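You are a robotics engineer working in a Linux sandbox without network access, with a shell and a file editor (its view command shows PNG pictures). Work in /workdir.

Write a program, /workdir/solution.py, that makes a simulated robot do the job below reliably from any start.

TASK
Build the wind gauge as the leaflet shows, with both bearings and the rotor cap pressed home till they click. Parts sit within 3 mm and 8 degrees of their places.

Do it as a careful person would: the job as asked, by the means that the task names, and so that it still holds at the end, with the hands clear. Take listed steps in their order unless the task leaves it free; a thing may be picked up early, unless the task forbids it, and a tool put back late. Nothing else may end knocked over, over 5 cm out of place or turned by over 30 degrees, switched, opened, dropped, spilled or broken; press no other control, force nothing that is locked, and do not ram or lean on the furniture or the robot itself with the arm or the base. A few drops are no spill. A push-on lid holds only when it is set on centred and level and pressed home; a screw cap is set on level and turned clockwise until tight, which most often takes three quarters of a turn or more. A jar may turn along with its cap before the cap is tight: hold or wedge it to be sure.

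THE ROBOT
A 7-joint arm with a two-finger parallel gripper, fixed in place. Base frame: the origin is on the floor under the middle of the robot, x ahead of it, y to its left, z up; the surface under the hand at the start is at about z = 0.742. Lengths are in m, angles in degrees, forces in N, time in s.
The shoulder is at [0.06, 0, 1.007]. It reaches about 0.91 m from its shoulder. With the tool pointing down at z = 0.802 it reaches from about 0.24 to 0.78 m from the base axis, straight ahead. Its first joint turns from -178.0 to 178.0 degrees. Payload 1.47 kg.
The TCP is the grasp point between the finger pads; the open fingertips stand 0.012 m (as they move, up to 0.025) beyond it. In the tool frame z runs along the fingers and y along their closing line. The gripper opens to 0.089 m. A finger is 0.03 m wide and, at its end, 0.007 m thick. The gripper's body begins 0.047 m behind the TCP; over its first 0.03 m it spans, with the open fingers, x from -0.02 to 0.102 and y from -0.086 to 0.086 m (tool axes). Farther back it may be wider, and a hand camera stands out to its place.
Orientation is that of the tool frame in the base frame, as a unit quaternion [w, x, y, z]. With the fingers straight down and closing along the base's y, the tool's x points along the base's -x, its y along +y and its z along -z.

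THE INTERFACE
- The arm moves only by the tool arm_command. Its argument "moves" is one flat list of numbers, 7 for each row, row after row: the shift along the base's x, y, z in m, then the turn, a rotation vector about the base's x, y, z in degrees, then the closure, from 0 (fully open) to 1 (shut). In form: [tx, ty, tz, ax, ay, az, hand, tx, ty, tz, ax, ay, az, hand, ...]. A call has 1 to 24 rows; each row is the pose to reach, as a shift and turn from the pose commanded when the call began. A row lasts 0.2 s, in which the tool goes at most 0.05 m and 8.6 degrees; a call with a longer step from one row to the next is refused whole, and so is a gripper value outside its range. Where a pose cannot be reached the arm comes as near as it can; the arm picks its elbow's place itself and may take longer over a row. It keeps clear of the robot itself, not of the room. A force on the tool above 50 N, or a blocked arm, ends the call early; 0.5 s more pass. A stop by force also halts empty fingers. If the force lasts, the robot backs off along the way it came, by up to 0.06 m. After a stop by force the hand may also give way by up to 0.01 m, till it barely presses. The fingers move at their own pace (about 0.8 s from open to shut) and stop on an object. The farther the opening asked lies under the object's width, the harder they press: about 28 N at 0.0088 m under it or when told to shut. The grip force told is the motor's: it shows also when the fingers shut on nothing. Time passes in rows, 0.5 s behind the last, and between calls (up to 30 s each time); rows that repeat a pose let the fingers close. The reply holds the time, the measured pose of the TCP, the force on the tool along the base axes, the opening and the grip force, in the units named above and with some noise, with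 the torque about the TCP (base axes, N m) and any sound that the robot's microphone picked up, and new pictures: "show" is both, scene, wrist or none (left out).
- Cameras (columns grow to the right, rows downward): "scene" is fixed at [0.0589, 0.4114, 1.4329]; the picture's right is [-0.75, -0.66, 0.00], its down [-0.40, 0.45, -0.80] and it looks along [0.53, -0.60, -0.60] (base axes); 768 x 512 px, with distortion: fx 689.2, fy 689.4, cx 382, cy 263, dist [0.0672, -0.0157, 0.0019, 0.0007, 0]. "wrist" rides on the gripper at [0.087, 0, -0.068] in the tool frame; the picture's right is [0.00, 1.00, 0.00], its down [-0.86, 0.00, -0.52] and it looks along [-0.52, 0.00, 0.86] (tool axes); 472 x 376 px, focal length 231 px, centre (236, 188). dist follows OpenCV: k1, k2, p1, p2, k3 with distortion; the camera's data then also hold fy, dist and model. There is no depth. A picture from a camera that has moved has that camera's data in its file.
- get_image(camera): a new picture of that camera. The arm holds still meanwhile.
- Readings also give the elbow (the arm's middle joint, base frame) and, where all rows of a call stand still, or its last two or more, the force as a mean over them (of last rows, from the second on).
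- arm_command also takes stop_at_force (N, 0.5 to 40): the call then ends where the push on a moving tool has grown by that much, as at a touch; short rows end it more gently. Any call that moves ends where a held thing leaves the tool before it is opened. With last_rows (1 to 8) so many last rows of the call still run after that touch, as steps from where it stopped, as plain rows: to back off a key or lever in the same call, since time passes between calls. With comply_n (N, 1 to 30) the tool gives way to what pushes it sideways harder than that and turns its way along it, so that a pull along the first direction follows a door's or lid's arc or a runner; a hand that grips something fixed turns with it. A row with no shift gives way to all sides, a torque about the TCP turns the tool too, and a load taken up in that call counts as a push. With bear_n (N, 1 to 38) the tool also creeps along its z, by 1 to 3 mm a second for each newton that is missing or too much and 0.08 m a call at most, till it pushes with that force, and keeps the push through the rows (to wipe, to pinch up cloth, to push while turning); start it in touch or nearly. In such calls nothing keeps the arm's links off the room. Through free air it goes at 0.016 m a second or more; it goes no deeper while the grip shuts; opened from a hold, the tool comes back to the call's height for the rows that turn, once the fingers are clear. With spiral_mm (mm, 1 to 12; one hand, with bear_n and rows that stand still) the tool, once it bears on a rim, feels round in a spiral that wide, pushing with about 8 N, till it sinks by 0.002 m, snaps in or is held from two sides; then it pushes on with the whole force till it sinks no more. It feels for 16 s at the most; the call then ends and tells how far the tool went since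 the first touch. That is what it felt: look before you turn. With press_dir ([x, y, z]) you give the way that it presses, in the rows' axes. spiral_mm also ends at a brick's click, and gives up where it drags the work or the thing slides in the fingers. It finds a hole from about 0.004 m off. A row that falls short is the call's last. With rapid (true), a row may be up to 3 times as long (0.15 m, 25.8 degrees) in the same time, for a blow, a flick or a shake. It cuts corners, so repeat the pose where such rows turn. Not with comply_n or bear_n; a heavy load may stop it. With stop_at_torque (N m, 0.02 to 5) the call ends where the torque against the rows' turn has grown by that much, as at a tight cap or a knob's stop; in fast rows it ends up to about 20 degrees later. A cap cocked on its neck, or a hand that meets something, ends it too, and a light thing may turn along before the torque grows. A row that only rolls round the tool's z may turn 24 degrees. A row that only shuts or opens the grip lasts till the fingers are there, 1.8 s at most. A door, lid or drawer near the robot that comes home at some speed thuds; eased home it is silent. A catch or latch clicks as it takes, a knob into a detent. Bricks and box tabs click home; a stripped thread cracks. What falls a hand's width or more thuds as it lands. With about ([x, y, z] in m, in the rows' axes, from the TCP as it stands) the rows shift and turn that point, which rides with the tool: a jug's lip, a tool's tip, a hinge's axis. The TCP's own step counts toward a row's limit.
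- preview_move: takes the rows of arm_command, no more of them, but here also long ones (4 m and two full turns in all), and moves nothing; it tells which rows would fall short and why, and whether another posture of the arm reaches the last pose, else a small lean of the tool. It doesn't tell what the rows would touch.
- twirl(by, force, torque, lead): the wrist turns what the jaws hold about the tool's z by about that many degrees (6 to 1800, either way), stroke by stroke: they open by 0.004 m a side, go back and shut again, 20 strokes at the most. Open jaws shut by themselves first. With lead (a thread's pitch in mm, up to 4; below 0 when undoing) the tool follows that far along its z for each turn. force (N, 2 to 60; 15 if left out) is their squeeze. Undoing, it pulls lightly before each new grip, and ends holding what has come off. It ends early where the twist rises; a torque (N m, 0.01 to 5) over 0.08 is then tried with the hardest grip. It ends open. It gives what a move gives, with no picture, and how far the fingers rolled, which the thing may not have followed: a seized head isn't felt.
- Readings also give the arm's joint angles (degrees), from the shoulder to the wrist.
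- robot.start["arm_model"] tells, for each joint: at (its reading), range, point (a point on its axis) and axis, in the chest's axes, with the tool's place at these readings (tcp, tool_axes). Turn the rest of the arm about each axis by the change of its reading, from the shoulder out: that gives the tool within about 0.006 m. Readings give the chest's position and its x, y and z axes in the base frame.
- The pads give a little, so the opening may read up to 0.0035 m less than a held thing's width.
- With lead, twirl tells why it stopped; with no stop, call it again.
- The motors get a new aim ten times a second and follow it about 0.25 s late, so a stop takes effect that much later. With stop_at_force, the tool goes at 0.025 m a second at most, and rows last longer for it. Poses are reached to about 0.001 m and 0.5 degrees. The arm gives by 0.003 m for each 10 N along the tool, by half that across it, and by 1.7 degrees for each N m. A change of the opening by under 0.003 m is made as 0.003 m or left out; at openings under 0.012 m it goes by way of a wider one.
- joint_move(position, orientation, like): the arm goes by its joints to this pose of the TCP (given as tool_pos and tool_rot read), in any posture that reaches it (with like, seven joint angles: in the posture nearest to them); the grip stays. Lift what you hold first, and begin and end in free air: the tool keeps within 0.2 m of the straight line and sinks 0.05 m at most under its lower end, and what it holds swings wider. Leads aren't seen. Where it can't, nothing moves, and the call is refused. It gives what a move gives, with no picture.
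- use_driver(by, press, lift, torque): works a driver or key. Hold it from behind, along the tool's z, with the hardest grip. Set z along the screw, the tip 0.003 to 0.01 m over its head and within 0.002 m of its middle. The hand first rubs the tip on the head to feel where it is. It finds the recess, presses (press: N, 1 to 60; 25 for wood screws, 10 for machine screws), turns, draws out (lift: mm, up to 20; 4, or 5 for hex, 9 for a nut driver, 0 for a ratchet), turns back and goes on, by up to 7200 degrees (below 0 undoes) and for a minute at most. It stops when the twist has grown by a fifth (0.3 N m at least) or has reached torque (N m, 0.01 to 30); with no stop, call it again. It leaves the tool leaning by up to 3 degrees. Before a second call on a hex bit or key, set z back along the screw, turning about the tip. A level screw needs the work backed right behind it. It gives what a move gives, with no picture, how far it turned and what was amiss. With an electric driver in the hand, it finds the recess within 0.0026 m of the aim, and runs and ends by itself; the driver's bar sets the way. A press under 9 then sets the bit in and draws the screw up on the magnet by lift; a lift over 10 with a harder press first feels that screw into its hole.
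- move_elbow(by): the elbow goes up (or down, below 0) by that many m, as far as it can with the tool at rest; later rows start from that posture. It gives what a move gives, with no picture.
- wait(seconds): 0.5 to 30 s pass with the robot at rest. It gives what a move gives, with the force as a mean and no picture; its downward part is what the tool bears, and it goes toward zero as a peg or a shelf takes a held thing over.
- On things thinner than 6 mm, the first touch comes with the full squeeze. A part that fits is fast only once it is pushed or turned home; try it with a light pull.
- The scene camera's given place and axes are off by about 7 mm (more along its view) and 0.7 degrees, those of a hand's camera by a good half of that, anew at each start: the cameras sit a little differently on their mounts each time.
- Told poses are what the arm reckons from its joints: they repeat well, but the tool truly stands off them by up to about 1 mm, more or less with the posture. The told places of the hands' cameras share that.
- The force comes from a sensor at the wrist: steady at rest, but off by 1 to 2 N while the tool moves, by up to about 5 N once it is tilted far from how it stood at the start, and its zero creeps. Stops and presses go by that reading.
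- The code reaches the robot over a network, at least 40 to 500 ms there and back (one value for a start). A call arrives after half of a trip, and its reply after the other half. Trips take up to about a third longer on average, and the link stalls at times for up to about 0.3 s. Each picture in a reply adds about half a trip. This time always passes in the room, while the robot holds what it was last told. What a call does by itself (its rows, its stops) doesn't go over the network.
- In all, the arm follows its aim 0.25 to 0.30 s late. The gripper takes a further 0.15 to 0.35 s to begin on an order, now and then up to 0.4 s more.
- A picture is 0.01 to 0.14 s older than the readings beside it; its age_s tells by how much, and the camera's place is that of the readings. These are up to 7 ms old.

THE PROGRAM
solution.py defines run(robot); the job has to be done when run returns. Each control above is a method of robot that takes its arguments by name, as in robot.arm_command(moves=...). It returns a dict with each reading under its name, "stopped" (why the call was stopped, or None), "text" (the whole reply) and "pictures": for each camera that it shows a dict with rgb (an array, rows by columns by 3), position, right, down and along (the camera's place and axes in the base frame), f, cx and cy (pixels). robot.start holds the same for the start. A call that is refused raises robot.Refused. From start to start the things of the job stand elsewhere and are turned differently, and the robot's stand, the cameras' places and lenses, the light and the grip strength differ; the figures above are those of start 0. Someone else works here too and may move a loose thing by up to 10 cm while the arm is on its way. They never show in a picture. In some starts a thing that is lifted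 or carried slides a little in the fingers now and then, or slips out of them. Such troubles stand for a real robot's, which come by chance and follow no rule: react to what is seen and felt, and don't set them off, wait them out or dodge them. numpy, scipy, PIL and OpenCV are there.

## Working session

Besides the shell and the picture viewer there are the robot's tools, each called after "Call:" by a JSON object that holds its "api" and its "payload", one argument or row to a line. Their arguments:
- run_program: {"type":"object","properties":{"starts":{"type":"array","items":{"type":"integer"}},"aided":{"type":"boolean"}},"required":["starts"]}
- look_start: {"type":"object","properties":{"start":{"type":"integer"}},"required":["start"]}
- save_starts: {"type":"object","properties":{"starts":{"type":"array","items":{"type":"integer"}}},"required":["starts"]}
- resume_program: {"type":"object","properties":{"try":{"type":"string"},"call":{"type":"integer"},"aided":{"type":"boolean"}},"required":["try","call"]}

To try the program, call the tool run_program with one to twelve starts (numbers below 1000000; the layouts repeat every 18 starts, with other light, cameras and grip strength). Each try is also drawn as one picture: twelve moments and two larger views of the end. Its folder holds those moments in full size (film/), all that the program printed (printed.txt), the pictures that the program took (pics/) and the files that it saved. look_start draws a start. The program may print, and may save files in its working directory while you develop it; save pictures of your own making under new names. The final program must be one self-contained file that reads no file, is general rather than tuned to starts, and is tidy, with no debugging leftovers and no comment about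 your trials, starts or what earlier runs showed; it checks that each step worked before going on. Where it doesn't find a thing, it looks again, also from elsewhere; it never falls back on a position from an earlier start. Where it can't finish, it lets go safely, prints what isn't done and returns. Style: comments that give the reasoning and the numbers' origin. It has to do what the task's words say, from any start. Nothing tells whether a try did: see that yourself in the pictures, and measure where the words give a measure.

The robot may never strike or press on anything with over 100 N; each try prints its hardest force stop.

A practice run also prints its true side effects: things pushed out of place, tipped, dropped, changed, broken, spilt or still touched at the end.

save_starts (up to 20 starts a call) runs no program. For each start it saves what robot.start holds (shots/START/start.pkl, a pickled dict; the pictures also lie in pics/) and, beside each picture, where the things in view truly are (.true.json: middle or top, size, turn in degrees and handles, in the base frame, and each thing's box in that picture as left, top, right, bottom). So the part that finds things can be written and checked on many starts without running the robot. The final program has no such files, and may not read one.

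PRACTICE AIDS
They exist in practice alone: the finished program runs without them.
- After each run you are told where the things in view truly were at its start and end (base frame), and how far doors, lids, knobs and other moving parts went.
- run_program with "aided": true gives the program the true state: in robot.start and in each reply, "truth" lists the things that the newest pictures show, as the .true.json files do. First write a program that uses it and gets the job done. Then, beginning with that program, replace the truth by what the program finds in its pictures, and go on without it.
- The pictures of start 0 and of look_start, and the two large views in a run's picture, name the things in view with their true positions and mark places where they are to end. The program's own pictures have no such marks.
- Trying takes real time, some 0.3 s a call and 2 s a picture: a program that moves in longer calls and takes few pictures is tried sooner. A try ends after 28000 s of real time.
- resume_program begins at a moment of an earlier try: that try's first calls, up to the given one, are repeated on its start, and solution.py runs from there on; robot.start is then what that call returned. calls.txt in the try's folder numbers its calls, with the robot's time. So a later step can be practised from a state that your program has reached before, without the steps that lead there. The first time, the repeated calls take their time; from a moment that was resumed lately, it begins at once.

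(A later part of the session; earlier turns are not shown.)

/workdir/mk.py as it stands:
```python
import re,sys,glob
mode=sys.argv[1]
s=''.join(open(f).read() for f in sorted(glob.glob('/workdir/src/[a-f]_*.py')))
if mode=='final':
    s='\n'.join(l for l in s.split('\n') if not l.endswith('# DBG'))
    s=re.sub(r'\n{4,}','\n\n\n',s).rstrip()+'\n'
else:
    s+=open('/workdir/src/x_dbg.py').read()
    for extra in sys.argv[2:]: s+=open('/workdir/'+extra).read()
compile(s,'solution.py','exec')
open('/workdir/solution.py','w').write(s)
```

Call:
{"api": "run_program", "payload": {
  "starts": [373,376,381,374,352,363,351,377],
  "aided": true
}}

```text
start 373: the program ran to its end; ended at 1299 s after 693 calls; force stops 0; side effects: none; picture: runs/055_start373/film.png
truly, at the start (base frame, m): wind gauge arm middle [0.701, 0.07, 0.789], turned -75.0 degrees; rotor hub middle [0.631, 0.434, 0.783], turned -75.0 degrees; wind scoop middle [0.686, 0.355, 0.768], turned -75.0 degrees; wind scoop middle [0.613, 0.336, 0.768], turned -75.0 degrees; wind scoop middle [0.541, 0.317, 0.768], turned -75.0 degrees; wind vane middle [0.8, -0.206, 0.775], turned -82.0 degrees; tail fin middle [0.724, -0.199, 0.783], turned -82.0 degrees; sealed bearing middle [0.652, -0.19, 0.754], turned -82.0 degrees; sealed bearing middle [0.663, -0.264, 0.754], turned -82.0 degrees; rotor cap middle [0.534, 0.409, 0.755], turned -75.0 degrees
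truly, at the end (base frame, m): wind gauge arm middle [0.701, 0.07, 0.789], turned -75.0 degrees; rotor hub middle [0.673, 0.176, 0.85], turned -75.0 degrees; wind scoop middle [0.693, 0.13, 0.866], turned -75.0 degrees; wind scoop middle [0.622, 0.181, 0.866], turned 165.0 degrees; wind scoop middle [0.703, 0.216, 0.866], turned 45.0 degrees; wind vane middle [0.729, -0.039, 0.843], turned -76.0 degrees; tail fin middle [0.746, -0.109, 0.884], turned -76.0 degrees; sealed bearing middle [0.728, -0.036, 0.837], turned -67.0 degrees; sealed bearing middle [0.673, 0.177, 0.837], turned 61.0 degrees; rotor cap middle [0.673, 0.176, 0.881], turned -159.0 degrees
                                                                                                                                                                                                                                                                                                                                                                                                                                                                                                                                                                                                                                                                                                                                                                                                                                                                                                                                                                                                                                                                                                                                                                                                                                                                                                                                                                                                                                                                                                                                                                                                                                                                                                                                                                                                  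                                                                                                                                                                                                                                                                                                                                                                                                                                                                                                                                                                                                                                                                                                                                                                                                .

start 376: the program ran to its end; ended at 989 s after 578 calls; force stops 0; side effects: none; picture: runs/055_start376/film.png
truly, at the start (base frame, m): wind gauge arm middle [0.661, 0.148, 0.785], turned -81.0 degrees; rotor hub middle [0.626, 0.517, 0.778], turned -81.0 degrees; wind scoop middle [0.673, 0.433, 0.764], turned -81.0 degrees; wind scoop middle [0.599, 0.421, 0.764], turned -81.0 degrees; wind scoop middle [0.525, 0.409, 0.764], turned -81.0 degrees; wind vane middle [0.758, -0.146, 0.771], turned -76.0 degrees; tail fin middle [0.682, -0.148, 0.779], turned -76.0 degrees; sealed bearing middle [0.609, -0.145, 0.75], turned -76.0 degrees; sealed bearing middle [0.627, -0.218, 0.75], turned -76.0 degrees; rotor cap middle [0.527, 0.501, 0.751], turned -81.0 degrees
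truly, at the end (base frame, m): wind gauge arm middle [0.661, 0.148, 0.785], turned -81.0 degrees; rotor hub middle [0.643, 0.256, 0.845], turned -82.0 degrees; wind scoop middle [0.657, 0.208, 0.862], turned -82.0 degrees; wind scoop middle [0.594, 0.268, 0.862], turned 158.0 degrees; wind scoop middle [0.677, 0.293, 0.862], turned 38.0 degrees; wind vane middle [0.678, 0.037, 0.838], turned -81.0 degrees; tail fin middle [0.689, -0.033, 0.88], turned -81.0 degrees; sealed bearing middle [0.678, 0.039, 0.833], turned -55.0 degrees; rotor cap middle [0.643, 0.256, 0.877], turned -91.0 degrees
                                                                                                                                                                                                                                                                                                                                                                                                                                                                                                                                                                                                                                                                                                                                                                                                                                                                                                                                                                                                                                                                                                                                                                                                                                                                                                                                                                                                                                                                                                                                                                                                                                                                                                                                                                                                                                                                     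                                                                                                                                                                                                                                                                                                                                                                                                                                                                                                                                                                                                                                                                                                                             .

start 381: the program ran to its end; ended at 1037 s after 567 calls; force stops 0; side effects: none; picture: runs/055_start381/film.png
truly, at the start (base frame, m): wind gauge arm middle [0.656, -0.17, 0.783], turned -92.0 degrees; rotor hub middle [0.691, 0.199, 0.777], turned -92.0 degrees; wind scoop middle [0.721, 0.107, 0.762], turned -92.0 degrees; wind scoop middle [0.646, 0.109, 0.762], turned -92.0 degrees; wind scoop middle [0.571, 0.111, 0.762], turned -92.0 degrees; wind vane middle [0.681, -0.471, 0.769], turned -96.0 degrees; tail fin middle [0.608, -0.446, 0.777], turned -96.0 degrees; sealed bearing middle [0.541, -0.418, 0.748], turned -96.0 degrees; sealed bearing middle [0.533, -0.493, 0.748], turned -96.0 degrees; rotor cap middle [0.591, 0.202, 0.749], turned -92.0 degrees; vane parts tray middle [0.611, -0.466, 0.754], turned -96.0 degrees
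truly, at the end (base frame, m): wind gauge arm middle [0.656, -0.17, 0.783], turned -92.0 degrees; rotor hub middle [0.659, -0.06, 0.844], turned -91.0 degrees; wind scoop middle [0.666, -0.11, 0.86], turned -91.0 degrees; wind scoop middle [0.613, -0.04, 0.86], turned 148.0 degrees; wind scoop middle [0.699, -0.029, 0.86], turned 29.0 degrees; wind vane middle [0.652, -0.283, 0.837], turned -92.0 degrees; tail fin middle [0.649, -0.354, 0.878], turned -92.0 degrees; sealed bearing middle [0.652, -0.28, 0.831], turned -96.0 degrees; rotor cap middle [0.659, -0.06, 0.875], turned -177.0 degrees
                                                                                                                                                                                                                                                                                                                                                                                                                                                                                                                                                                                                                                                                                                                                                                                                                                                                                                                                                                                                                                                                                                                                                                                                                                                                                                                                                                                                                                                                                                                                                                                                                                                                                                                                                                                                                                                                    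                                                                                                                                                                                                                                                                                                                                                                                                                                                                                                                                                                                                                                                                                                                              .

start 374: the program ran to its end; ended at 1221 s after 596 calls; force stops 0; side effects: none; picture: runs/055_start374/film.png
truly, at the start (base frame, m): wind gauge arm middle [0.687, -0.178, 0.786], turned -95.0 degrees; rotor hub middle [0.743, 0.189, 0.779], turned -95.0 degrees; wind scoop middle [0.768, 0.096, 0.765], turned -95.0 degrees; wind scoop middle [0.693, 0.102, 0.765], turned -95.0 degrees; wind scoop middle [0.618, 0.108, 0.765], turned -95.0 degrees; wind vane middle [0.686, -0.503, 0.772], turned -111.0 degrees; tail fin middle [0.623, -0.459, 0.78], turned -112.0 degrees; sealed bearing middle [0.565, -0.415, 0.751], turned -112.0 degrees; sealed bearing middle [0.538, -0.485, 0.751], turned -112.0 degrees; rotor cap middle [0.643, 0.197, 0.752], turned -95.0 degrees; rotor parts tray middle [0.687, 0.124, 0.757], turned -95.0 degrees
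truly, at the end (base frame, m): wind gauge arm middle [0.687, -0.178, 0.786], turned -95.0 degrees; rotor hub middle [0.696, -0.068, 0.846], turned -95.0 degrees; wind scoop middle [0.7, -0.118, 0.863], turned -94.0 degrees; wind scoop middle [0.651, -0.045, 0.863], turned 145.0 degrees; wind scoop middle [0.738, -0.04, 0.863], turned 25.0 degrees; wind vane middle [0.677, -0.29, 0.839], turned -95.0 degrees; tail fin middle [0.67, -0.361, 0.881], turned -95.0 degrees; sealed bearing middle [0.677, -0.287, 0.834], turned -97.0 degrees; rotor cap middle [0.696, -0.068, 0.878], turned 179.0 degrees
                                                                                                                                                                                                                                                                                                                                                                                                                                                                                                                                                                                                                                                                                                                                                                                                                                                                                                                                                                                                                                                                                                                                                                                                                                                                                                                                                                                                                                                                                                                                                                                                                                                                                                                                                                                                                                                                 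                                                                                                                                                                                                                                                                                                                                                                                                                                                                                                                                                                                                                                                                                                                                 .

start 352: the program ran to its end; ended at 956 s after 562 calls; force stops 0; side effects: none; picture: runs/055_start352/film.png
truly, at the start (base frame, m): wind gauge arm middle [0.658, -0.046, 0.784], turned -98.0 degrees; rotor hub middle [0.733, 0.317, 0.778], turned -98.0 degrees; wind scoop middle [0.753, 0.222, 0.763], turned -98.0 degrees; wind scoop middle [0.679, 0.233, 0.763], turned -98.0 degrees; wind scoop middle [0.604, 0.243, 0.763], turned -98.0 degrees; wind vane middle [0.661, -0.369, 0.77], turned -107.0 degrees; tail fin middle [0.594, -0.331, 0.778], turned -107.0 degrees; sealed bearing middle [0.533, -0.292, 0.749], turned -107.0 degrees; sealed bearing middle [0.512, -0.364, 0.749], turned -107.0 degrees; rotor cap middle [0.634, 0.331, 0.75], turned -98.0 degrees
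truly, at the end (base frame, m): wind gauge arm middle [0.658, -0.046, 0.784], turned -98.0 degrees; rotor hub middle [0.673, 0.063, 0.845], turned -99.0 degrees; wind scoop middle [0.674, 0.012, 0.862], turned -98.0 degrees; wind scoop middle [0.63, 0.088, 0.862], turned 141.0 degrees; wind scoop middle [0.717, 0.088, 0.862], turned 22.0 degrees; wind vane middle [0.643, -0.158, 0.838], turned -98.0 degrees; tail fin middle [0.633, -0.229, 0.879], turned -98.0 degrees; sealed bearing middle [0.643, -0.155, 0.832], turned -90.0 degrees; rotor cap middle [0.673, 0.063, 0.876], turned -166.0 degrees
                                                                                                                                                                                                                                                                                                                                                                                                                                                                                                                                                                                                                                                                                                                                                                                                                                                                                                                                                                                                                                                                                                                                                                                                                                                                                                                                                                                                                                                                                                                                                                                                                                                                                                                                                                                                                                                                 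                                                                                                                                                                                                                                                                                                                                                                                                                                                                                                                                                                                                                                                                                                                                 .

start 363: the program ran to its end; ended at 1085 s after 609 calls; force stops 0; side effects: none; picture: runs/055_start363/film.png
truly, at the start (base frame, m): wind gauge arm middle [0.656, -0.17, 0.786], turned -92.0 degrees; rotor hub middle [0.691, 0.199, 0.779], turned -92.0 degrees; wind scoop middle [0.721, 0.107, 0.765], turned -92.0 degrees; wind scoop middle [0.646, 0.109, 0.765], turned -92.0 degrees; wind scoop middle [0.571, 0.111, 0.765], turned -92.0 degrees; wind vane middle [0.681, -0.471, 0.772], turned -96.0 degrees; tail fin middle [0.608, -0.446, 0.78], turned -96.0 degrees; sealed bearing middle [0.541, -0.418, 0.751], turned -96.0 degrees; sealed bearing middle [0.533, -0.493, 0.751], turned -96.0 degrees; rotor cap middle [0.591, 0.202, 0.752], turned -92.0 degrees; rotor parts tray middle [0.639, 0.13, 0.757], turned -92.0 degrees
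truly, at the end (base frame, m): wind gauge arm middle [0.656, -0.17, 0.786], turned -92.0 degrees; rotor hub middle [0.658, -0.061, 0.846], turned -92.0 degrees; wind scoop middle [0.664, -0.111, 0.863], turned -92.0 degrees; wind scoop middle [0.612, -0.04, 0.863], turned 147.0 degrees; wind scoop middle [0.699, -0.031, 0.863], turned 28.0 degrees; wind vane middle [0.652, -0.283, 0.839], turned -92.0 degrees; tail fin middle [0.649, -0.354, 0.881], turned -92.0 degrees; sealed bearing middle [0.652, -0.28, 0.834], turned -96.0 degrees; rotor cap middle [0.658, -0.061, 0.878], turned -179.0 degrees
                                                                                                                                                                                                                                                                                                                                                                                                                                                                                                                                                                                                                                                                                                                                                                                                                                                                                                                                                                                                                                                                                                                                                                                                                                                                                                                                                                                                                                                                                                                                                                                                                                                                                                                                                                                                                                                              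                                                                                                                                                                                                                                                                                                                                                                                                                                                                                                                                                                                                                                                                                                                                    .

start 351: the program ran to its end; ended at 989 s after 567 calls; force stops 0; side effects: none; picture: runs/055_start351/film.png
truly, at the start (base frame, m): wind gauge arm middle [0.636, -0.283, 0.785], turned -99.0 degrees; rotor hub middle [0.721, 0.078, 0.778], turned -99.0 degrees; wind scoop middle [0.738, -0.017, 0.764], turned -99.0 degrees; wind scoop middle [0.664, -0.005, 0.764], turned -99.0 degrees; wind scoop middle [0.59, 0.007, 0.764], turned -99.0 degrees; wind vane middle [0.618, -0.568, 0.771], turned -101.0 degrees; tail fin middle [0.548, -0.537, 0.778], turned -101.0 degrees; sealed bearing middle [0.484, -0.504, 0.75], turned -101.0 degrees; sealed bearing middle [0.469, -0.577, 0.75], turned -101.0 degrees; rotor cap middle [0.622, 0.094, 0.751], turned -99.0 degrees; vane parts tray middle [0.549, -0.558, 0.756], turned -101.0 degrees
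truly, at the end (base frame, m): wind gauge arm middle [0.638, -0.284, 0.785], turned -98.0 degrees; rotor hub middle [0.653, -0.175, 0.845], turned -98.0 degrees; wind scoop middle [0.654, -0.225, 0.862], turned -97.0 degrees; wind scoop middle [0.609, -0.15, 0.862], turned 142.0 degrees; wind scoop middle [0.697, -0.149, 0.862], turned 22.0 degrees; wind vane middle [0.623, -0.396, 0.838], turned -98.0 degrees; tail fin middle [0.611, -0.466, 0.88], turned -99.0 degrees; sealed bearing middle [0.623, -0.393, 0.833], turned -93.0 degrees; rotor cap middle [0.653, -0.175, 0.876], turned 175.0 degrees
                                                                                                                                                                                                                                                                                                                                                                                                                                                                                                                                                                                                                                                                                                                                                                                                                                                                                                                                                                                                                                                                                                                                                                                                                                                                                                                                                                                                                                                                                                                                                                                                                                                                                                                                                                                                                                                              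                                                                                                                                                                                                                                                                                                                                                                                                                                                                                                                                                                                                                                                                                                                                    .

start 377: the program ran to its end; ended at 1019 s after 565 calls; force stops 0; side effects: none; picture: runs/055_start377/film.png
truly, at the start (base frame, m): wind gauge arm middle [0.656, -0.186, 0.776], turned -104.0 degrees; rotor hub middle [0.768, 0.167, 0.769], turned -104.0 degrees; wind scoop middle [0.778, 0.071, 0.755], turned -104.0 degrees; wind scoop middle [0.706, 0.089, 0.755], turned -104.0 degrees; wind scoop middle [0.633, 0.107, 0.755], turned -104.0 degrees; wind vane middle [0.618, -0.497, 0.762], turned -98.0 degrees; tail fin middle [0.547, -0.469, 0.77], turned -99.0 degrees; sealed bearing middle [0.481, -0.439, 0.741], turned -99.0 degrees; sealed bearing middle [0.469, -0.513, 0.741], turned -99.0 degrees; rotor cap middle [0.671, 0.191, 0.742], turned -104.0 degrees
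truly, at the end (base frame, m): wind gauge arm middle [0.656, -0.186, 0.776], turned -104.0 degrees; rotor hub middle [0.682, -0.08, 0.836], turned -104.0 degrees; wind scoop middle [0.678, -0.13, 0.853], turned -103.0 degrees; wind scoop middle [0.641, -0.051, 0.853], turned 136.0 degrees; wind scoop middle [0.728, -0.059, 0.853], turned 16.0 degrees; wind vane middle [0.629, -0.296, 0.829], turned -103.0 degrees; tail fin middle [0.612, -0.365, 0.871], turned -103.0 degrees; sealed bearing middle [0.63, -0.293, 0.824], turned -89.0 degrees; rotor cap middle [0.682, -0.08, 0.868], turned -174.0 degrees
                                                                                                                                                                                                                                                                                                                                                                                                                                                                                                                                                                                                                                                                                                                                                                                                                                                                                                                                                                                                                                                                                                                                                                                                                                                                                                                                                                                                                                                                                                                                                                                                                                                                                                                                                                                                                                                          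                                                                                                                                                                                                                                                                                                                                                                                                                                                                                                                                                                                                                                                                                                                                        .
```

```bash
cd /workdir && grep 'true up\|Stopped\|Not done' runs/055_*/printed.txt | cut -c1-200 | head -60; python3 mk.py final && cp solution.py final_v7.py && grep -c 'DBG\|SIMULATED\|truth\|pickle' solution.py; awk 'length>120' solution.py | wc -l; wc -l solution.py; diff final_v6.py final_v7.py
```

```text
runs/055_start351/printed.txt:  true up hub -1.5 [0.89, 0.6, 0.69, 0.77, 0.45]
runs/055_start351/printed.txt:  true up hub -0.1 [0.75, 0.88, 0.72, 0.76, 0.35]
runs/055_start351/printed.txt:  true up vane 0.7 [0.81, 0.92]
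runs/055_start351/printed.txt:  true up vane 0.9 [0.8, 0.9]
runs/055_start352/printed.txt:  true up hub 0.7 [0.7, 0.63, 0.69, 0.68, 0.44]
runs/055_start352/printed.txt:  true up hub 0.4 [0.57, 0.63, 0.72, 0.69, 0.29]
runs/055_start352/printed.txt:  true up vane -0.0 [0.77, 0.78]
runs/055_start352/printed.txt:  true up vane -0.0 [0.76, 0.77]
runs/055_start363/printed.txt:  true up hub -2.4 [0.96, 0.14, 0.59, 0.73, 0.55]
runs/055_start363/printed.txt:  true up hub 0.3 [0.9, 0.18, 0.74, 0.68, 0.35]
runs/055_start363/printed.txt:  true up vane 0.6 [0.77, 0.87]
runs/055_start363/printed.txt:  true up vane 1.7 [0.7, 0.61]
runs/055_start363/printed.txt:  true up vane 0.6 [0.74, 0.83]
runs/055_start373/printed.txt:  true up hub -2.1 [0.87, 0.62, 0.86, 0.22, 0.83]
runs/055_start373/printed.txt:  true up hub -0.1 [0.86, 0.57, 0.91, 0.19, 0.83]
runs/055_start373/printed.txt:  true up vane -1.8 [0.83, 0.93]
runs/055_start373/printed.txt:  true up vane 0.4 [0.83, 0.81]
runs/055_start374/printed.txt:  true up hub -1.7 [0.93, 0.73, 0.85, 0.26, 0.85]
runs/055_start374/printed.txt:  true up hub 0.1 [0.91, 0.83, 0.87, 0.22, 0.7]
runs/055_start374/printed.txt:  true up vane 1.7 [0.79, 0.95]
runs/055_start374/printed.txt:  true up vane 0.4 [0.8, 0.9]
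runs/055_start376/printed.txt:  true up hub -5.6 [0.86, 0.15, 0.73, 0.57, 0.65]
runs/055_start376/printed.txt:  true up hub 0.0 [0.88, 0.14, 0.71, 0.59, 0.67]
runs/055_start376/printed.txt:  true up vane 0.4 [0.76, 0.77]
runs/055_start376/printed.txt:  true up vane 0.3 [0.7, 0.57]
runs/055_start377/printed.txt:  true up hub -0.7 [0.86, 0.52, 0.9, 0.2, 0.47]
runs/055_start377/printed.txt:  true up hub -0.3 [0.78, 0.68, 0.84, 0.26, 0.31]
runs/055_start377/printed.txt:  true up vane 1.3 [0.76, 0.79]
runs/055_start377/printed.txt:  true up vane 1.8 [0.78, 0.79]
runs/055_start377/printed.txt:  true up vane -0.2 [0.75, 0.83]
runs/055_start381/printed.txt:  true up hub -0.3 [0.96, 0.82, 0.56, 0.21, 0.79]
runs/055_start381/printed.txt:  true up hub -0.2 [0.94, 0.86, 0.72, 0.22, 0.57]
runs/055_start381/printed.txt:  true up vane 0.8 [0.74, 0.87]
runs/055_start381/printed.txt:  true up vane 0.5 [0.76, 0.79]
0
0
1730 solution.py
1678c1678,1679
<         for _ in range(8):
---
>         # A degree moves a scoop by 0.9 mm and the fin by 1.3 mm, of the 3 mm allowed; the arm turns to 0.5 degrees.
>         for tolerance in np.linspace(1, 2, 12):
1688c1689
<             if abs(off) < 4.5:  # the task allows 8 degrees, and the parts on it have some play
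---
>             if abs(off) < tolerance:
```

Call:
{"api": "run_program", "payload": {
  "starts": [384,385,386,387,388,389,390,391,392,393,394,395]
}}

```text
start 384: the program ran to its end; ended at 1132 s after 535 calls; force stops 0; side effects: none; picture: runs/056_start384/film.png
truly, at the start (base frame, m): wind gauge arm middle [0.666, -0.008, 0.783], turned -89.0 degrees; rotor hub middle [0.686, 0.362, 0.776], turned -89.0 degrees; wind scoop middle [0.72, 0.272, 0.762], turned -89.0 degrees; wind scoop middle [0.645, 0.271, 0.762], turned -89.0 degrees; wind scoop middle [0.57, 0.27, 0.762], turned -89.0 degrees; wind vane middle [0.703, -0.345, 0.769], turned -97.0 degrees; tail fin middle [0.631, -0.319, 0.776], turned -97.0 degrees; sealed bearing middle [0.564, -0.29, 0.748], turned -97.0 degrees; sealed bearing middle [0.555, -0.364, 0.748], turned -97.0 degrees; rotor cap middle [0.586, 0.361, 0.749], turned -89.0 degrees; rotor parts tray middle [0.637, 0.292, 0.754], turned -89.0 degrees
truly, at the end (base frame, m): wind gauge arm middle [0.666, -0.008, 0.783], turned -89.0 degrees; rotor hub middle [0.664, 0.102, 0.843], turned -87.0 degrees; wind scoop middle [0.675, 0.052, 0.859], turned -87.0 degrees; wind scoop middle [0.616, 0.118, 0.859], turned 153.0 degrees; wind scoop middle [0.702, 0.136, 0.859], turned 33.0 degrees; wind vane middle [0.703, -0.345, 0.769], turned -97.0 degrees; tail fin middle [0.631, -0.319, 0.776], turned -97.0 degrees; sealed bearing middle [0.667, -0.118, 0.831], turned -78.0 degrees; rotor cap middle [0.586, 0.361, 0.749], turned -89.0 degrees
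rotor bearing: the part slipped out of the fingers.
Stopped: no upright scoop was found.
Not done: third scoop, cap, vane, fin.

start 385: the program ran to its end; ended at 963 s after 542 calls; force stops 0; side effects: none; picture: runs/056_start385/film.png
truly, at the start (base frame, m): wind gauge arm middle [0.661, 0.004, 0.795], turned -93.0 degrees; rotor hub middle [0.705, 0.372, 0.789], turned -93.0 degrees; wind scoop middle [0.733, 0.28, 0.774], turned -93.0 degrees; wind scoop middle [0.658, 0.284, 0.774], turned -93.0 degrees; wind scoop middle [0.583, 0.288, 0.774], turned -93.0 degrees; wind vane middle [0.69, -0.329, 0.781], turned -104.0 degrees; tail fin middle [0.622, -0.295, 0.789], turned -104.0 degrees; sealed bearing middle [0.559, -0.258, 0.76], turned -104.0 degrees; sealed bearing middle [0.541, -0.331, 0.76], turned -104.0 degrees; rotor cap middle [0.605, 0.378, 0.761], turned -93.0 degrees; rotor parts tray middle [0.651, 0.305, 0.766], turned -93.0 degrees
truly, at the end (base frame, m): wind gauge arm middle [0.661, 0.004, 0.795], turned -93.0 degrees; rotor hub middle [0.667, 0.114, 0.856], turned -92.0 degrees; wind scoop middle [0.673, 0.064, 0.872], turned -92.0 degrees; wind scoop middle [0.62, 0.135, 0.872], turned 148.0 degrees; wind scoop middle [0.707, 0.144, 0.872], turned 28.0 degrees; wind vane middle [0.656, -0.109, 0.848], turned -92.0 degrees; tail fin middle [0.652, -0.18, 0.89], turned -92.0 degrees; sealed bearing middle [0.656, -0.106, 0.843], turned -89.0 degrees; rotor cap middle [0.667, 0.114, 0.887], turned -158.0 degrees
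vane bearing: the bearing is not where it was.
All parts of the wind gauge are in place.

start 386: the program ran to its end; ended at 1295 s after 643 calls; force stops 0; side effects: none; picture: runs/056_start386/film.png
truly, at the start (base frame, m): wind gauge arm middle [0.692, 0.028, 0.78], turned -82.0 degrees; rotor hub middle [0.663, 0.398, 0.774], turned -82.0 degrees; wind scoop middle [0.708, 0.312, 0.759], turned -82.0 degrees; wind scoop middle [0.634, 0.302, 0.759], turned -82.0 degrees; wind scoop middle [0.56, 0.291, 0.759], turned -82.0 degrees; wind vane middle [0.775, -0.247, 0.766], turned -84.0 degrees; tail fin middle [0.699, -0.237, 0.774], turned -85.0 degrees; sealed bearing middle [0.628, -0.224, 0.745], turned -85.0 degrees; sealed bearing middle [0.635, -0.299, 0.745], turned -85.0 degrees; rotor cap middle [0.564, 0.383, 0.746], turned -82.0 degrees; vane parts tray middle [0.706, -0.257, 0.751], turned -85.0 degrees
truly, at the end (base frame, m): wind gauge arm middle [0.692, 0.028, 0.78], turned -82.0 degrees; rotor hub middle [0.676, 0.137, 0.841], turned -85.0 degrees; wind scoop middle [0.688, 0.087, 0.858], turned -85.0 degrees; wind scoop middle [0.628, 0.151, 0.858], turned 155.0 degrees; wind scoop middle [0.713, 0.171, 0.858], turned 35.0 degrees; wind vane middle [0.708, -0.083, 0.833], turned -82.0 degrees; tail fin middle [0.726, -0.316, 0.74], turned -155.0 degrees; sealed bearing middle [0.708, -0.081, 0.828], turned -71.0 degrees; sealed bearing middle [0.676, 0.137, 0.828], turned -45.0 degrees; rotor cap middle [0.676, 0.137, 0.872], turned -152.0 degrees
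vane: the part slipped out of the fingers.
fin: the part slipped out of the fingers.
Stopped: no upright fin was found.
Not done: fin.

start 387: the program ran to its end; ended at 1077 s after 558 calls; force stops 0; side effects: none; picture: runs/056_start387/film.png
truly, at the start (base frame, m): wind gauge arm middle [0.636, -0.283, 0.796], turned -99.0 degrees; rotor hub middle [0.721, 0.078, 0.789], turned -99.0 degrees; wind scoop middle [0.738, -0.017, 0.775], turned -99.0 degrees; wind scoop middle [0.664, -0.005, 0.775], turned -99.0 degrees; wind scoop middle [0.59, 0.007, 0.775], turned -99.0 degrees; wind vane middle [0.618, -0.568, 0.782], turned -101.0 degrees; tail fin middle [0.548, -0.537, 0.789], turned -101.0 degrees; sealed bearing middle [0.484, -0.504, 0.761], turned -101.0 degrees; sealed bearing middle [0.469, -0.577, 0.761], turned -101.0 degrees; rotor cap middle [0.622, 0.094, 0.762], turned -99.0 degrees
truly, at the end (base frame, m): wind gauge arm middle [0.636, -0.283, 0.796], turned -99.0 degrees; rotor hub middle [0.654, -0.175, 0.856], turned -98.0 degrees; wind scoop middle [0.654, -0.225, 0.873], turned -98.0 degrees; wind scoop middle [0.61, -0.149, 0.873], turned 141.0 degrees; wind scoop middle [0.697, -0.149, 0.873], turned 22.0 degrees; wind vane middle [0.618, -0.395, 0.849], turned -99.0 degrees; tail fin middle [0.606, -0.465, 0.89], turned -99.0 degrees; sealed bearing middle [0.618, -0.392, 0.844], turned -101.0 degrees; rotor cap middle [0.654, -0.175, 0.887], turned -122.0 degrees
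cap: the cap is not where it was.
All parts of the wind gauge are in place.

start 388: the program ran to its end; ended at 1092 s after 522 calls; force stops 0; side effects: none; picture: runs/056_start388/film.png
truly, at the start (base frame, m): wind gauge arm middle [0.658, -0.046, 0.777], turned -98.0 degrees; rotor hub middle [0.733, 0.317, 0.771], turned -98.0 degrees; wind scoop middle [0.753, 0.222, 0.756], turned -98.0 degrees; wind scoop middle [0.679, 0.233, 0.756], turned -98.0 degrees; wind scoop middle [0.604, 0.243, 0.756], turned -98.0 degrees; wind vane middle [0.661, -0.369, 0.763], turned -107.0 degrees; tail fin middle [0.594, -0.331, 0.771], turned -107.0 degrees; sealed bearing middle [0.533, -0.292, 0.742], turned -107.0 degrees; sealed bearing middle [0.512, -0.364, 0.742], turned -107.0 degrees; rotor cap middle [0.634, 0.331, 0.743], turned -98.0 degrees; vane parts tray middle [0.593, -0.352, 0.748], turned -107.0 degrees; wind gauge leaflet middle [0.879, -0.127, 0.864], turned -98.0 degrees
truly, at the end (base frame, m): wind gauge arm middle [0.658, -0.046, 0.777], turned -98.0 degrees; rotor hub middle [0.673, 0.063, 0.838], turned -98.0 degrees; wind scoop middle [0.673, 0.012, 0.854], turned -98.0 degrees; wind scoop middle [0.629, 0.087, 0.854], turned 142.0 degrees; wind scoop middle [0.716, 0.088, 0.854], turned 22.0 degrees; wind vane middle [0.643, -0.158, 0.831], turned -98.0 degrees; tail fin middle [0.632, -0.229, 0.872], turned -98.0 degrees; sealed bearing middle [0.643, -0.155, 0.825], turned -91.0 degrees; rotor cap middle [0.673, 0.063, 0.869], turned -166.0 degrees
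All parts of the wind gauge are in place.

start 389: the program ran to its end; ended at 929 s after 521 calls; force stops 0; side effects: none; picture: runs/056_start389/film.png
truly, at the start (base frame, m): wind gauge arm middle [0.649, -0.116, 0.787], turned -94.0 degrees; rotor hub middle [0.696, 0.252, 0.781], turned -94.0 degrees; wind scoop middle [0.723, 0.159, 0.766], turned -94.0 degrees; wind scoop middle [0.648, 0.164, 0.766], turned -94.0 degrees; wind scoop middle [0.574, 0.168, 0.766], turned -94.0 degrees; wind vane middle [0.67, -0.396, 0.773], turned -90.0 degrees; tail fin middle [0.595, -0.379, 0.781], turned -90.0 degrees; sealed bearing middle [0.525, -0.359, 0.752], turned -90.0 degrees; sealed bearing middle [0.525, -0.434, 0.752], turned -90.0 degrees; rotor cap middle [0.597, 0.258, 0.753], turned -94.0 degrees; vane parts tray middle [0.6, -0.399, 0.758], turned -90.0 degrees
truly, at the end (base frame, m): wind gauge arm middle [0.649, -0.116, 0.787], turned -94.0 degrees; rotor hub middle [0.655, -0.006, 0.848], turned -94.0 degrees; wind scoop middle [0.66, -0.056, 0.864], turned -93.0 degrees; wind scoop middle [0.61, 0.015, 0.864], turned 146.0 degrees; wind scoop middle [0.697, 0.023, 0.864], turned 26.0 degrees; wind vane middle [0.642, -0.229, 0.841], turned -94.0 degrees; tail fin middle [0.637, -0.3, 0.882], turned -94.0 degrees; sealed bearing middle [0.642, -0.226, 0.835], turned -88.0 degrees; rotor cap middle [0.655, -0.006, 0.879], turned -167.0 degrees
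All parts of the wind gauge are in place.

start 390: the program ran to its end; ended at 1073 s after 556 calls; force stops 0; side effects: none; picture: runs/056_start390/film.png
truly, at the start (base frame, m): wind gauge arm middle [0.684, 0.004, 0.777], turned -91.0 degrees; rotor hub middle [0.713, 0.373, 0.771], turned -91.0 degrees; wind scoop middle [0.745, 0.282, 0.756], turned -91.0 degrees; wind scoop middle [0.67, 0.283, 0.756], turned -91.0 degrees; wind scoop middle [0.595, 0.284, 0.756], turned -91.0 degrees; wind vane middle [0.687, -0.278, 0.763], turned -78.0 degrees; tail fin middle [0.61, -0.277, 0.771], turned -78.0 degrees; sealed bearing middle [0.538, -0.271, 0.742], turned -78.0 degrees; sealed bearing middle [0.553, -0.344, 0.742], turned -78.0 degrees; rotor cap middle [0.614, 0.375, 0.743], turned -91.0 degrees; rotor parts tray middle [0.663, 0.304, 0.748], turned -91.0 degrees
truly, at the end (base frame, m): wind gauge arm middle [0.684, 0.004, 0.777], turned -91.0 degrees; rotor hub middle [0.686, 0.114, 0.838], turned -90.0 degrees; wind scoop middle [0.693, 0.064, 0.854], turned -90.0 degrees; wind scoop middle [0.639, 0.133, 0.854], turned 149.0 degrees; wind scoop middle [0.725, 0.145, 0.854], turned 30.0 degrees; wind vane middle [0.682, -0.109, 0.831], turned -91.0 degrees; tail fin middle [0.682, -0.181, 0.872], turned -91.0 degrees; sealed bearing middle [0.682, -0.106, 0.825], turned -73.0 degrees; rotor cap middle [0.686, 0.114, 0.869], turned -162.0 degrees
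All parts of the wind gauge are in place.

start 391: the program ran to its end; ended at 1160 s after 569 calls; force stops 0; side effects: none; picture: runs/056_start391/film.png
truly, at the start (base frame, m): wind gauge arm middle [0.701, 0.07, 0.782], turned -75.0 degrees; rotor hub middle [0.631, 0.434, 0.775], turned -75.0 degrees; wind scoop middle [0.686, 0.355, 0.761], turned -75.0 degrees; wind scoop middle [0.613, 0.336, 0.761], turned -75.0 degrees; wind scoop middle [0.541, 0.317, 0.761], turned -75.0 degrees; wind vane middle [0.8, -0.206, 0.768], turned -82.0 degrees; tail fin middle [0.724, -0.199, 0.775], turned -82.0 degrees; sealed bearing middle [0.652, -0.19, 0.747], turned -82.0 degrees; sealed bearing middle [0.663, -0.264, 0.747], turned -82.0 degrees; rotor cap middle [0.534, 0.409, 0.748], turned -75.0 degrees; rotor parts tray middle [0.601, 0.354, 0.753], turned -75.0 degrees
truly, at the end (base frame, m): wind gauge arm middle [0.701, 0.07, 0.782], turned -75.0 degrees; rotor hub middle [0.673, 0.176, 0.842], turned -76.0 degrees; wind scoop middle [0.692, 0.13, 0.859], turned -76.0 degrees; wind scoop middle [0.622, 0.182, 0.859], turned 164.0 degrees; wind scoop middle [0.703, 0.217, 0.859], turned 44.0 degrees; wind vane middle [0.729, -0.039, 0.835], turned -76.0 degrees; tail fin middle [0.746, -0.108, 0.877], turned -76.0 degrees; sealed bearing middle [0.728, -0.036, 0.83], turned -67.0 degrees; rotor cap middle [0.673, 0.176, 0.873], turned -160.0 degrees
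rotor bearing: the bearing is not where it was.
All parts of the wind gauge are in place.

start 392: the program ran to its end; ended at 1089 s after 599 calls; force stops 0; side effects: none; picture: runs/056_start392/film.png
truly, at the start (base frame, m): wind gauge arm middle [0.687, -0.178, 0.794], turned -95.0 degrees; rotor hub middle [0.743, 0.189, 0.787], turned -95.0 degrees; wind scoop middle [0.768, 0.096, 0.773], turned -95.0 degrees; wind scoop middle [0.693, 0.102, 0.773], turned -95.0 degrees; wind scoop middle [0.618, 0.108, 0.773], turned -95.0 degrees; wind vane middle [0.686, -0.503, 0.78], turned -111.0 degrees; tail fin middle [0.623, -0.459, 0.787], turned -112.0 degrees; sealed bearing middle [0.565, -0.415, 0.759], turned -112.0 degrees; sealed bearing middle [0.538, -0.485, 0.759], turned -112.0 degrees; rotor cap middle [0.643, 0.197, 0.76], turned -95.0 degrees
truly, at the end (base frame, m): wind gauge arm middle [0.687, -0.178, 0.794], turned -95.0 degrees; rotor hub middle [0.696, -0.068, 0.854], turned -94.0 degrees; wind scoop middle [0.699, -0.119, 0.871], turned -94.0 degrees; wind scoop middle [0.65, -0.046, 0.871], turned 145.0 degrees; wind scoop middle [0.738, -0.04, 0.871], turned 25.0 degrees; wind vane middle [0.677, -0.29, 0.847], turned -95.0 degrees; tail fin middle [0.671, -0.361, 0.889], turned -95.0 degrees; sealed bearing middle [0.677, -0.287, 0.842], turned -97.0 degrees; rotor cap middle [0.696, -0.068, 0.885], turned -179.0 degrees
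All parts of the wind gauge are in place.

start 393: the program ran to its end; ended at 1240 s after 564 calls; force stops 0; side effects: none; picture: runs/056_start393/film.png
truly, at the start (base frame, m): wind gauge arm middle [0.681, -0.121, 0.79], turned -93.0 degrees; rotor hub middle [0.726, 0.247, 0.784], turned -93.0 degrees; wind scoop middle [0.753, 0.155, 0.769], turned -93.0 degrees; wind scoop middle [0.678, 0.159, 0.769], turned -93.0 degrees; wind scoop middle [0.603, 0.163, 0.769], turned -93.0 degrees; wind vane middle [0.698, -0.402, 0.776], turned -88.0 degrees; tail fin middle [0.623, -0.387, 0.784], turned -88.0 degrees; sealed bearing middle [0.552, -0.369, 0.755], turned -88.0 degrees; sealed bearing middle [0.554, -0.444, 0.755], turned -88.0 degrees; rotor cap middle [0.626, 0.253, 0.756], turned -93.0 degrees; vane parts tray middle [0.628, -0.407, 0.761], turned -88.0 degrees
truly, at the end (base frame, m): wind gauge arm middle [0.681, -0.121, 0.79], turned -93.0 degrees; rotor hub middle [0.686, -0.011, 0.851], turned -94.0 degrees; wind scoop middle [0.69, -0.062, 0.867], turned -94.0 degrees; wind scoop middle [0.641, 0.011, 0.867], turned 146.0 degrees; wind scoop middle [0.727, 0.018, 0.867], turned 26.0 degrees; wind vane middle [0.674, -0.234, 0.844], turned -93.0 degrees; tail fin middle [0.67, -0.305, 0.885], turned -93.0 degrees; sealed bearing middle [0.675, -0.231, 0.838], turned -87.0 degrees; rotor cap middle [0.686, -0.011, 0.882], turned -177.0 degrees
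All parts of the wind gauge are in place.

start 394: the program ran to its end; ended at 902 s after 525 calls; force stops 0; side effects: none; picture: runs/056_start394/film.png
truly, at the start (base frame, m): wind gauge arm middle [0.661, 0.148, 0.79], turned -81.0 degrees; rotor hub middle [0.626, 0.517, 0.784], turned -81.0 degrees; wind scoop middle [0.673, 0.433, 0.769], turned -81.0 degrees; wind scoop middle [0.599, 0.421, 0.769], turned -81.0 degrees; wind scoop middle [0.525, 0.409, 0.769], turned -81.0 degrees; wind vane middle [0.758, -0.146, 0.776], turned -76.0 degrees; tail fin middle [0.682, -0.148, 0.784], turned -76.0 degrees; sealed bearing middle [0.609, -0.145, 0.755], turned -76.0 degrees; sealed bearing middle [0.627, -0.218, 0.755], turned -76.0 degrees; rotor cap middle [0.527, 0.501, 0.756], turned -81.0 degrees
truly, at the end (base frame, m): wind gauge arm middle [0.661, 0.148, 0.79], turned -81.0 degrees; rotor hub middle [0.643, 0.256, 0.851], turned -80.0 degrees; wind scoop middle [0.658, 0.208, 0.867], turned -80.0 degrees; wind scoop middle [0.593, 0.267, 0.867], turned 160.0 degrees; wind scoop middle [0.676, 0.294, 0.867], turned 40.0 degrees; wind vane middle [0.679, 0.037, 0.843], turned -81.0 degrees; tail fin middle [0.69, -0.034, 0.885], turned -81.0 degrees; sealed bearing middle [0.678, 0.039, 0.838], turned -57.0 degrees; rotor cap middle [0.643, 0.256, 0.882], turned -146.0 degrees
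All parts of the wind gauge are in place.

start 395: the program ran to its end; ended at 1042 s after 562 calls; force stops 0; side effects: none; picture: runs/056_start395/film.png
truly, at the start (base frame, m): wind gauge arm middle [0.656, -0.187, 0.79], turned -104.0 degrees; rotor hub middle [0.768, 0.167, 0.783], turned -104.0 degrees; wind scoop middle [0.778, 0.071, 0.769], turned -104.0 degrees; wind scoop middle [0.706, 0.089, 0.769], turned -104.0 degrees; wind scoop middle [0.633, 0.106, 0.769], turned -104.0 degrees; wind vane middle [0.618, -0.497, 0.776], turned -98.0 degrees; tail fin middle [0.547, -0.469, 0.783], turned -99.0 degrees; sealed bearing middle [0.48, -0.439, 0.755], turned -99.0 degrees; sealed bearing middle [0.469, -0.513, 0.755], turned -99.0 degrees; rotor cap middle [0.671, 0.191, 0.756], turned -104.0 degrees
truly, at the end (base frame, m): wind gauge arm middle [0.656, -0.187, 0.79], turned -104.0 degrees; rotor hub middle [0.682, -0.08, 0.85], turned -106.0 degrees; wind scoop middle [0.675, -0.13, 0.867], turned -106.0 degrees; wind scoop middle [0.642, -0.049, 0.867], turned 134.0 degrees; wind scoop middle [0.729, -0.06, 0.867], turned 14.0 degrees; wind vane middle [0.629, -0.296, 0.843], turned -103.0 degrees; tail fin middle [0.614, -0.366, 0.884], turned -103.0 degrees; sealed bearing middle [0.63, -0.293, 0.838], turned -95.0 degrees; rotor cap middle [0.682, -0.08, 0.881], turned -155.0 degrees
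third scoop: the fingers did not close on the scoop.
cap: the cap is not where it was.
All parts of the wind gauge are in place.
```

```bash
cd /workdir; cat runs/056_start384/printed.txt; ls runs/056_start384 runs/056_start384/pics | head -200 | tr '\n' ' '; tail -120 runs/056_start384/calls.txt | cut -c1-170
```

```text
rotor bearing: the part slipped out of the fingers.
Stopped: no upright scoop was found.
Not done: third scoop, cap, vane, fin.
runs/056_start384: calls.txt film film.png pics printed.txt solution.py  runs/056_start384/pics: 000_scene.json 000_scene.png 000_wrist.json 000_wrist.png 005_wrist.json 005_wrist.png 007_wrist.json 007_wrist.png 010_wrist.json 010_wrist.png 014_wrist.json 014_wrist.png 018_wrist.json 018_wrist.png 023_wrist.json 023_wrist.png 028_wrist.json 028_wrist.png 033_wrist.json 033_wrist.png 038_wrist.json 038_wrist.png 042_wrist.json 042_wrist.png 045_wrist.json 045_wrist.png 047_wrist.json 047_wrist.png 052_wrist.json 052_wrist.png 056_wrist.json 056_wrist.png 074_wrist.json 074_wrist.png 076_wrist.json 076_wrist.png 080_wrist.json 080_wrist.png 085_wrist.json 085_wrist.png 090_wrist.json 090_wrist.png 094_wrist.json 094_wrist.png 102_wrist.json 102_wrist.png 106_wrist.json 106_wrist.png 111_wrist.json 111_wrist.png 115_wrist.json 115_wrist.png 122_wrist.json 122_wrist.png 153_wrist.json 153_wrist.png 157_wrist.json 157_wrist.png 161_wrist.json 161_wrist.png 166_wrist.json 166_wrist.png 170_wrist.json 170_wrist.png 172_wrist.json 172_wrist.png 176_wrist.json 176_wrist.png 180_wrist.json 180_wrist.png 190_wrist.json 190_wrist.png 192_wrist.json 192_wrist.png 213_wrist.json 213_wrist.png 215_wrist.json 215_wrist.png 218_wrist.json 218_wrist.png 234_wrist.json 234_wrist.png 236_wrist.json 236_wrist.png 240_wrist.json 240_wrist.png 244_wrist.json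 244_wrist.png 254_wrist.json 254_wrist.png 256_wrist.json 256_wrist.png 278_wrist.json 278_wrist.png 281_wrist.json 281_wrist.png 284_wrist.json 284_wrist.png 301_wrist.json 301_wrist.png 303_wrist.json 303_wrist.png 307_wrist.json 307_wrist.png 310_wrist.json 310_wrist.png 318_wrist.json 318_wrist.png 320_wrist.json 320_wrist.png 348_wrist.json 348_wrist.png 350_wrist.json 350_wrist.png 354_wrist.json 354_wrist.png 356_wrist.json 356_wrist.png 360_wrist.json 360_wrist.png 363_wrist.json 363_wrist.png 373_wrist.json 373_wrist.png 375_wrist.json 375_wrist.png 401_wrist.json 401_wrist.png 403_wrist.json 403_wrist.png 406_wrist.json 406_wrist.png 408_wrist.json 408_wrist.png 412_wrist.json 412_wrist.png 416_wrist.json 416_wrist.png 426_wrist.json 426_wrist.png 428_wrist.json 428_wrist.png 451_wrist.json 451_wrist.png 453_wrist.json 453_wrist.png 456_wrist.json 456_wrist.png 458_wrist.json 458_wrist.png 462_wrist.json 462_wrist.png 465_wrist.json 465_wrist.png 474_wrist.json 474_wrist.png 476_wrist.json 476_wrist.png 502_wrist.json 502_wrist.png 506_wrist.json 506_wrist.png 508_wrist.json 508_wrist.png 510_wrist.json 510_wrist.png 512_wrist.json 512_wrist.png 514_wrist.json 514_wrist.png 516_wrist.json 516_wrist.png 518_wrist.json 518_wrist.png 521_wrist.json 521_wrist.png 523_wrist.json 523_wrist.png 525_wrist.json 525_wrist.png 527_wrist.json 527_wrist.png 529_wrist.json 529_wrist.png 532_wrist.json 532_wrist.png 534_wrist.json 534_wrist.png 536_wrist.json 536_wrist.png 538_wrist.json 416 801.2 s arm_command
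417 802.2 s arm_command
418 804.8 s arm_command
419 806.7 s arm_command
420 807.7 s arm_command
421 808.9 s arm_command
422 810.8 s arm_command
423 813.0 s arm_command
424 814.5 s arm_command
425 820.1 s arm_command
426 822.4 s arm_command
427 823.5 s arm_command
428 824.5 s arm_command
429 825.9 s arm_command
430 826.9 s arm_command
431 828.3 s arm_command
432 829.2 s arm_command
433 830.1 s arm_command
434 831.1 s arm_command
435 832.0 s arm_command
436 833.0 s arm_command
437 834.5 s arm_command
438 835.9 s arm_command
439 837.2 s arm_command
440 838.6 s arm_command
441 839.9 s arm_command
442 841.2 s arm_command
443 842.6 s arm_command
444 844.1 s arm_command
445 845.4 s arm_command
446 846.8 s arm_command
447 848.1 s arm_command
448 849.9 s arm_command
449 851.4 s arm_command
450 853.6 s arm_command
451 854.5 s arm_command
452 855.8 s arm_command
453 858.4 s joint_move
454 859.7 s arm_command
455 860.6 s arm_command
456 861.9 s arm_command
457 864.0 s joint_move
458 865.1 s arm_command
459 866.1 s arm_command
460 868.3 s arm_command
461 869.2 s arm_command
462 871.1 s arm_command
463 872.0 s arm_command
464 883.7 s arm_command
465 884.6 s arm_command
466 887.1 s arm_command
467 888.8 s arm_command
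468 894.3 s arm_command
469 895.2 s arm_command
470 897.9 s arm_command
471 898.8 s arm_command
472 901.3 s arm_command
473 902.2 s arm_command
474 927.2 s arm_command
475 929.0 s arm_command
476 930.6 s arm_command
477 931.6 s arm_command
478 941.1 s arm_command
479 942.0 s arm_command
480 944.0 s arm_command
481 945.0 s arm_command
482 951.4 s arm_command
483 952.4 s arm_command
484 954.2 s arm_command
485 955.2 s arm_command
486 962.7 s arm_command
487 963.7 s arm_command
488 965.5 s arm_command
489 966.5 s arm_command
490 975.7 s arm_command
491 976.6 s arm_command
492 979.7 s arm_command
493 980.6 s arm_command
494 982.9 s arm_command
495 984.6 s arm_command
496 1005.1 s arm_command
497 1006.8 s arm_command
498 1008.7 s arm_command
499 1009.6 s arm_command
500 1016.6 s arm_command
501 1018.4 s arm_command
502 1020.2 s arm_command
503 1021.2 s arm_command
504 1026.3 s arm_command
505 1027.3 s arm_command
506 1029.1 s arm_command
507 1030.1 s arm_command
508 1036.5 s arm_command
509 1038.2 s arm_command
510 1040.0 s arm_command
511 1041.0 s arm_command
512 1045.1 s arm_command
513 1046.1 s arm_command
514 1049.7 s arm_command
515 1051.5 s arm_command
516 1054.3 s arm_command
517 1056.1 s arm_command
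518 1079.2 s arm_command
519 1081.0 s arm_command
520 1082.8 s arm_command
521 1083.8 s arm_command
522 1092.1 s arm_command
523 1093.0 s arm_command
524 1094.9 s arm_command
525 1095.8 s arm_command
526 1103.4 s arm_command
527 1104.4 s arm_command
528 1106.5 s arm_command
529 1107.5 s arm_command
530 1117.8 s arm_command
531 1118.9 s arm_command
532 1120.7 s arm_command
533 1121.7 s arm_command
534 1129.7 s arm_command
535 1131.8 s arm_command
```

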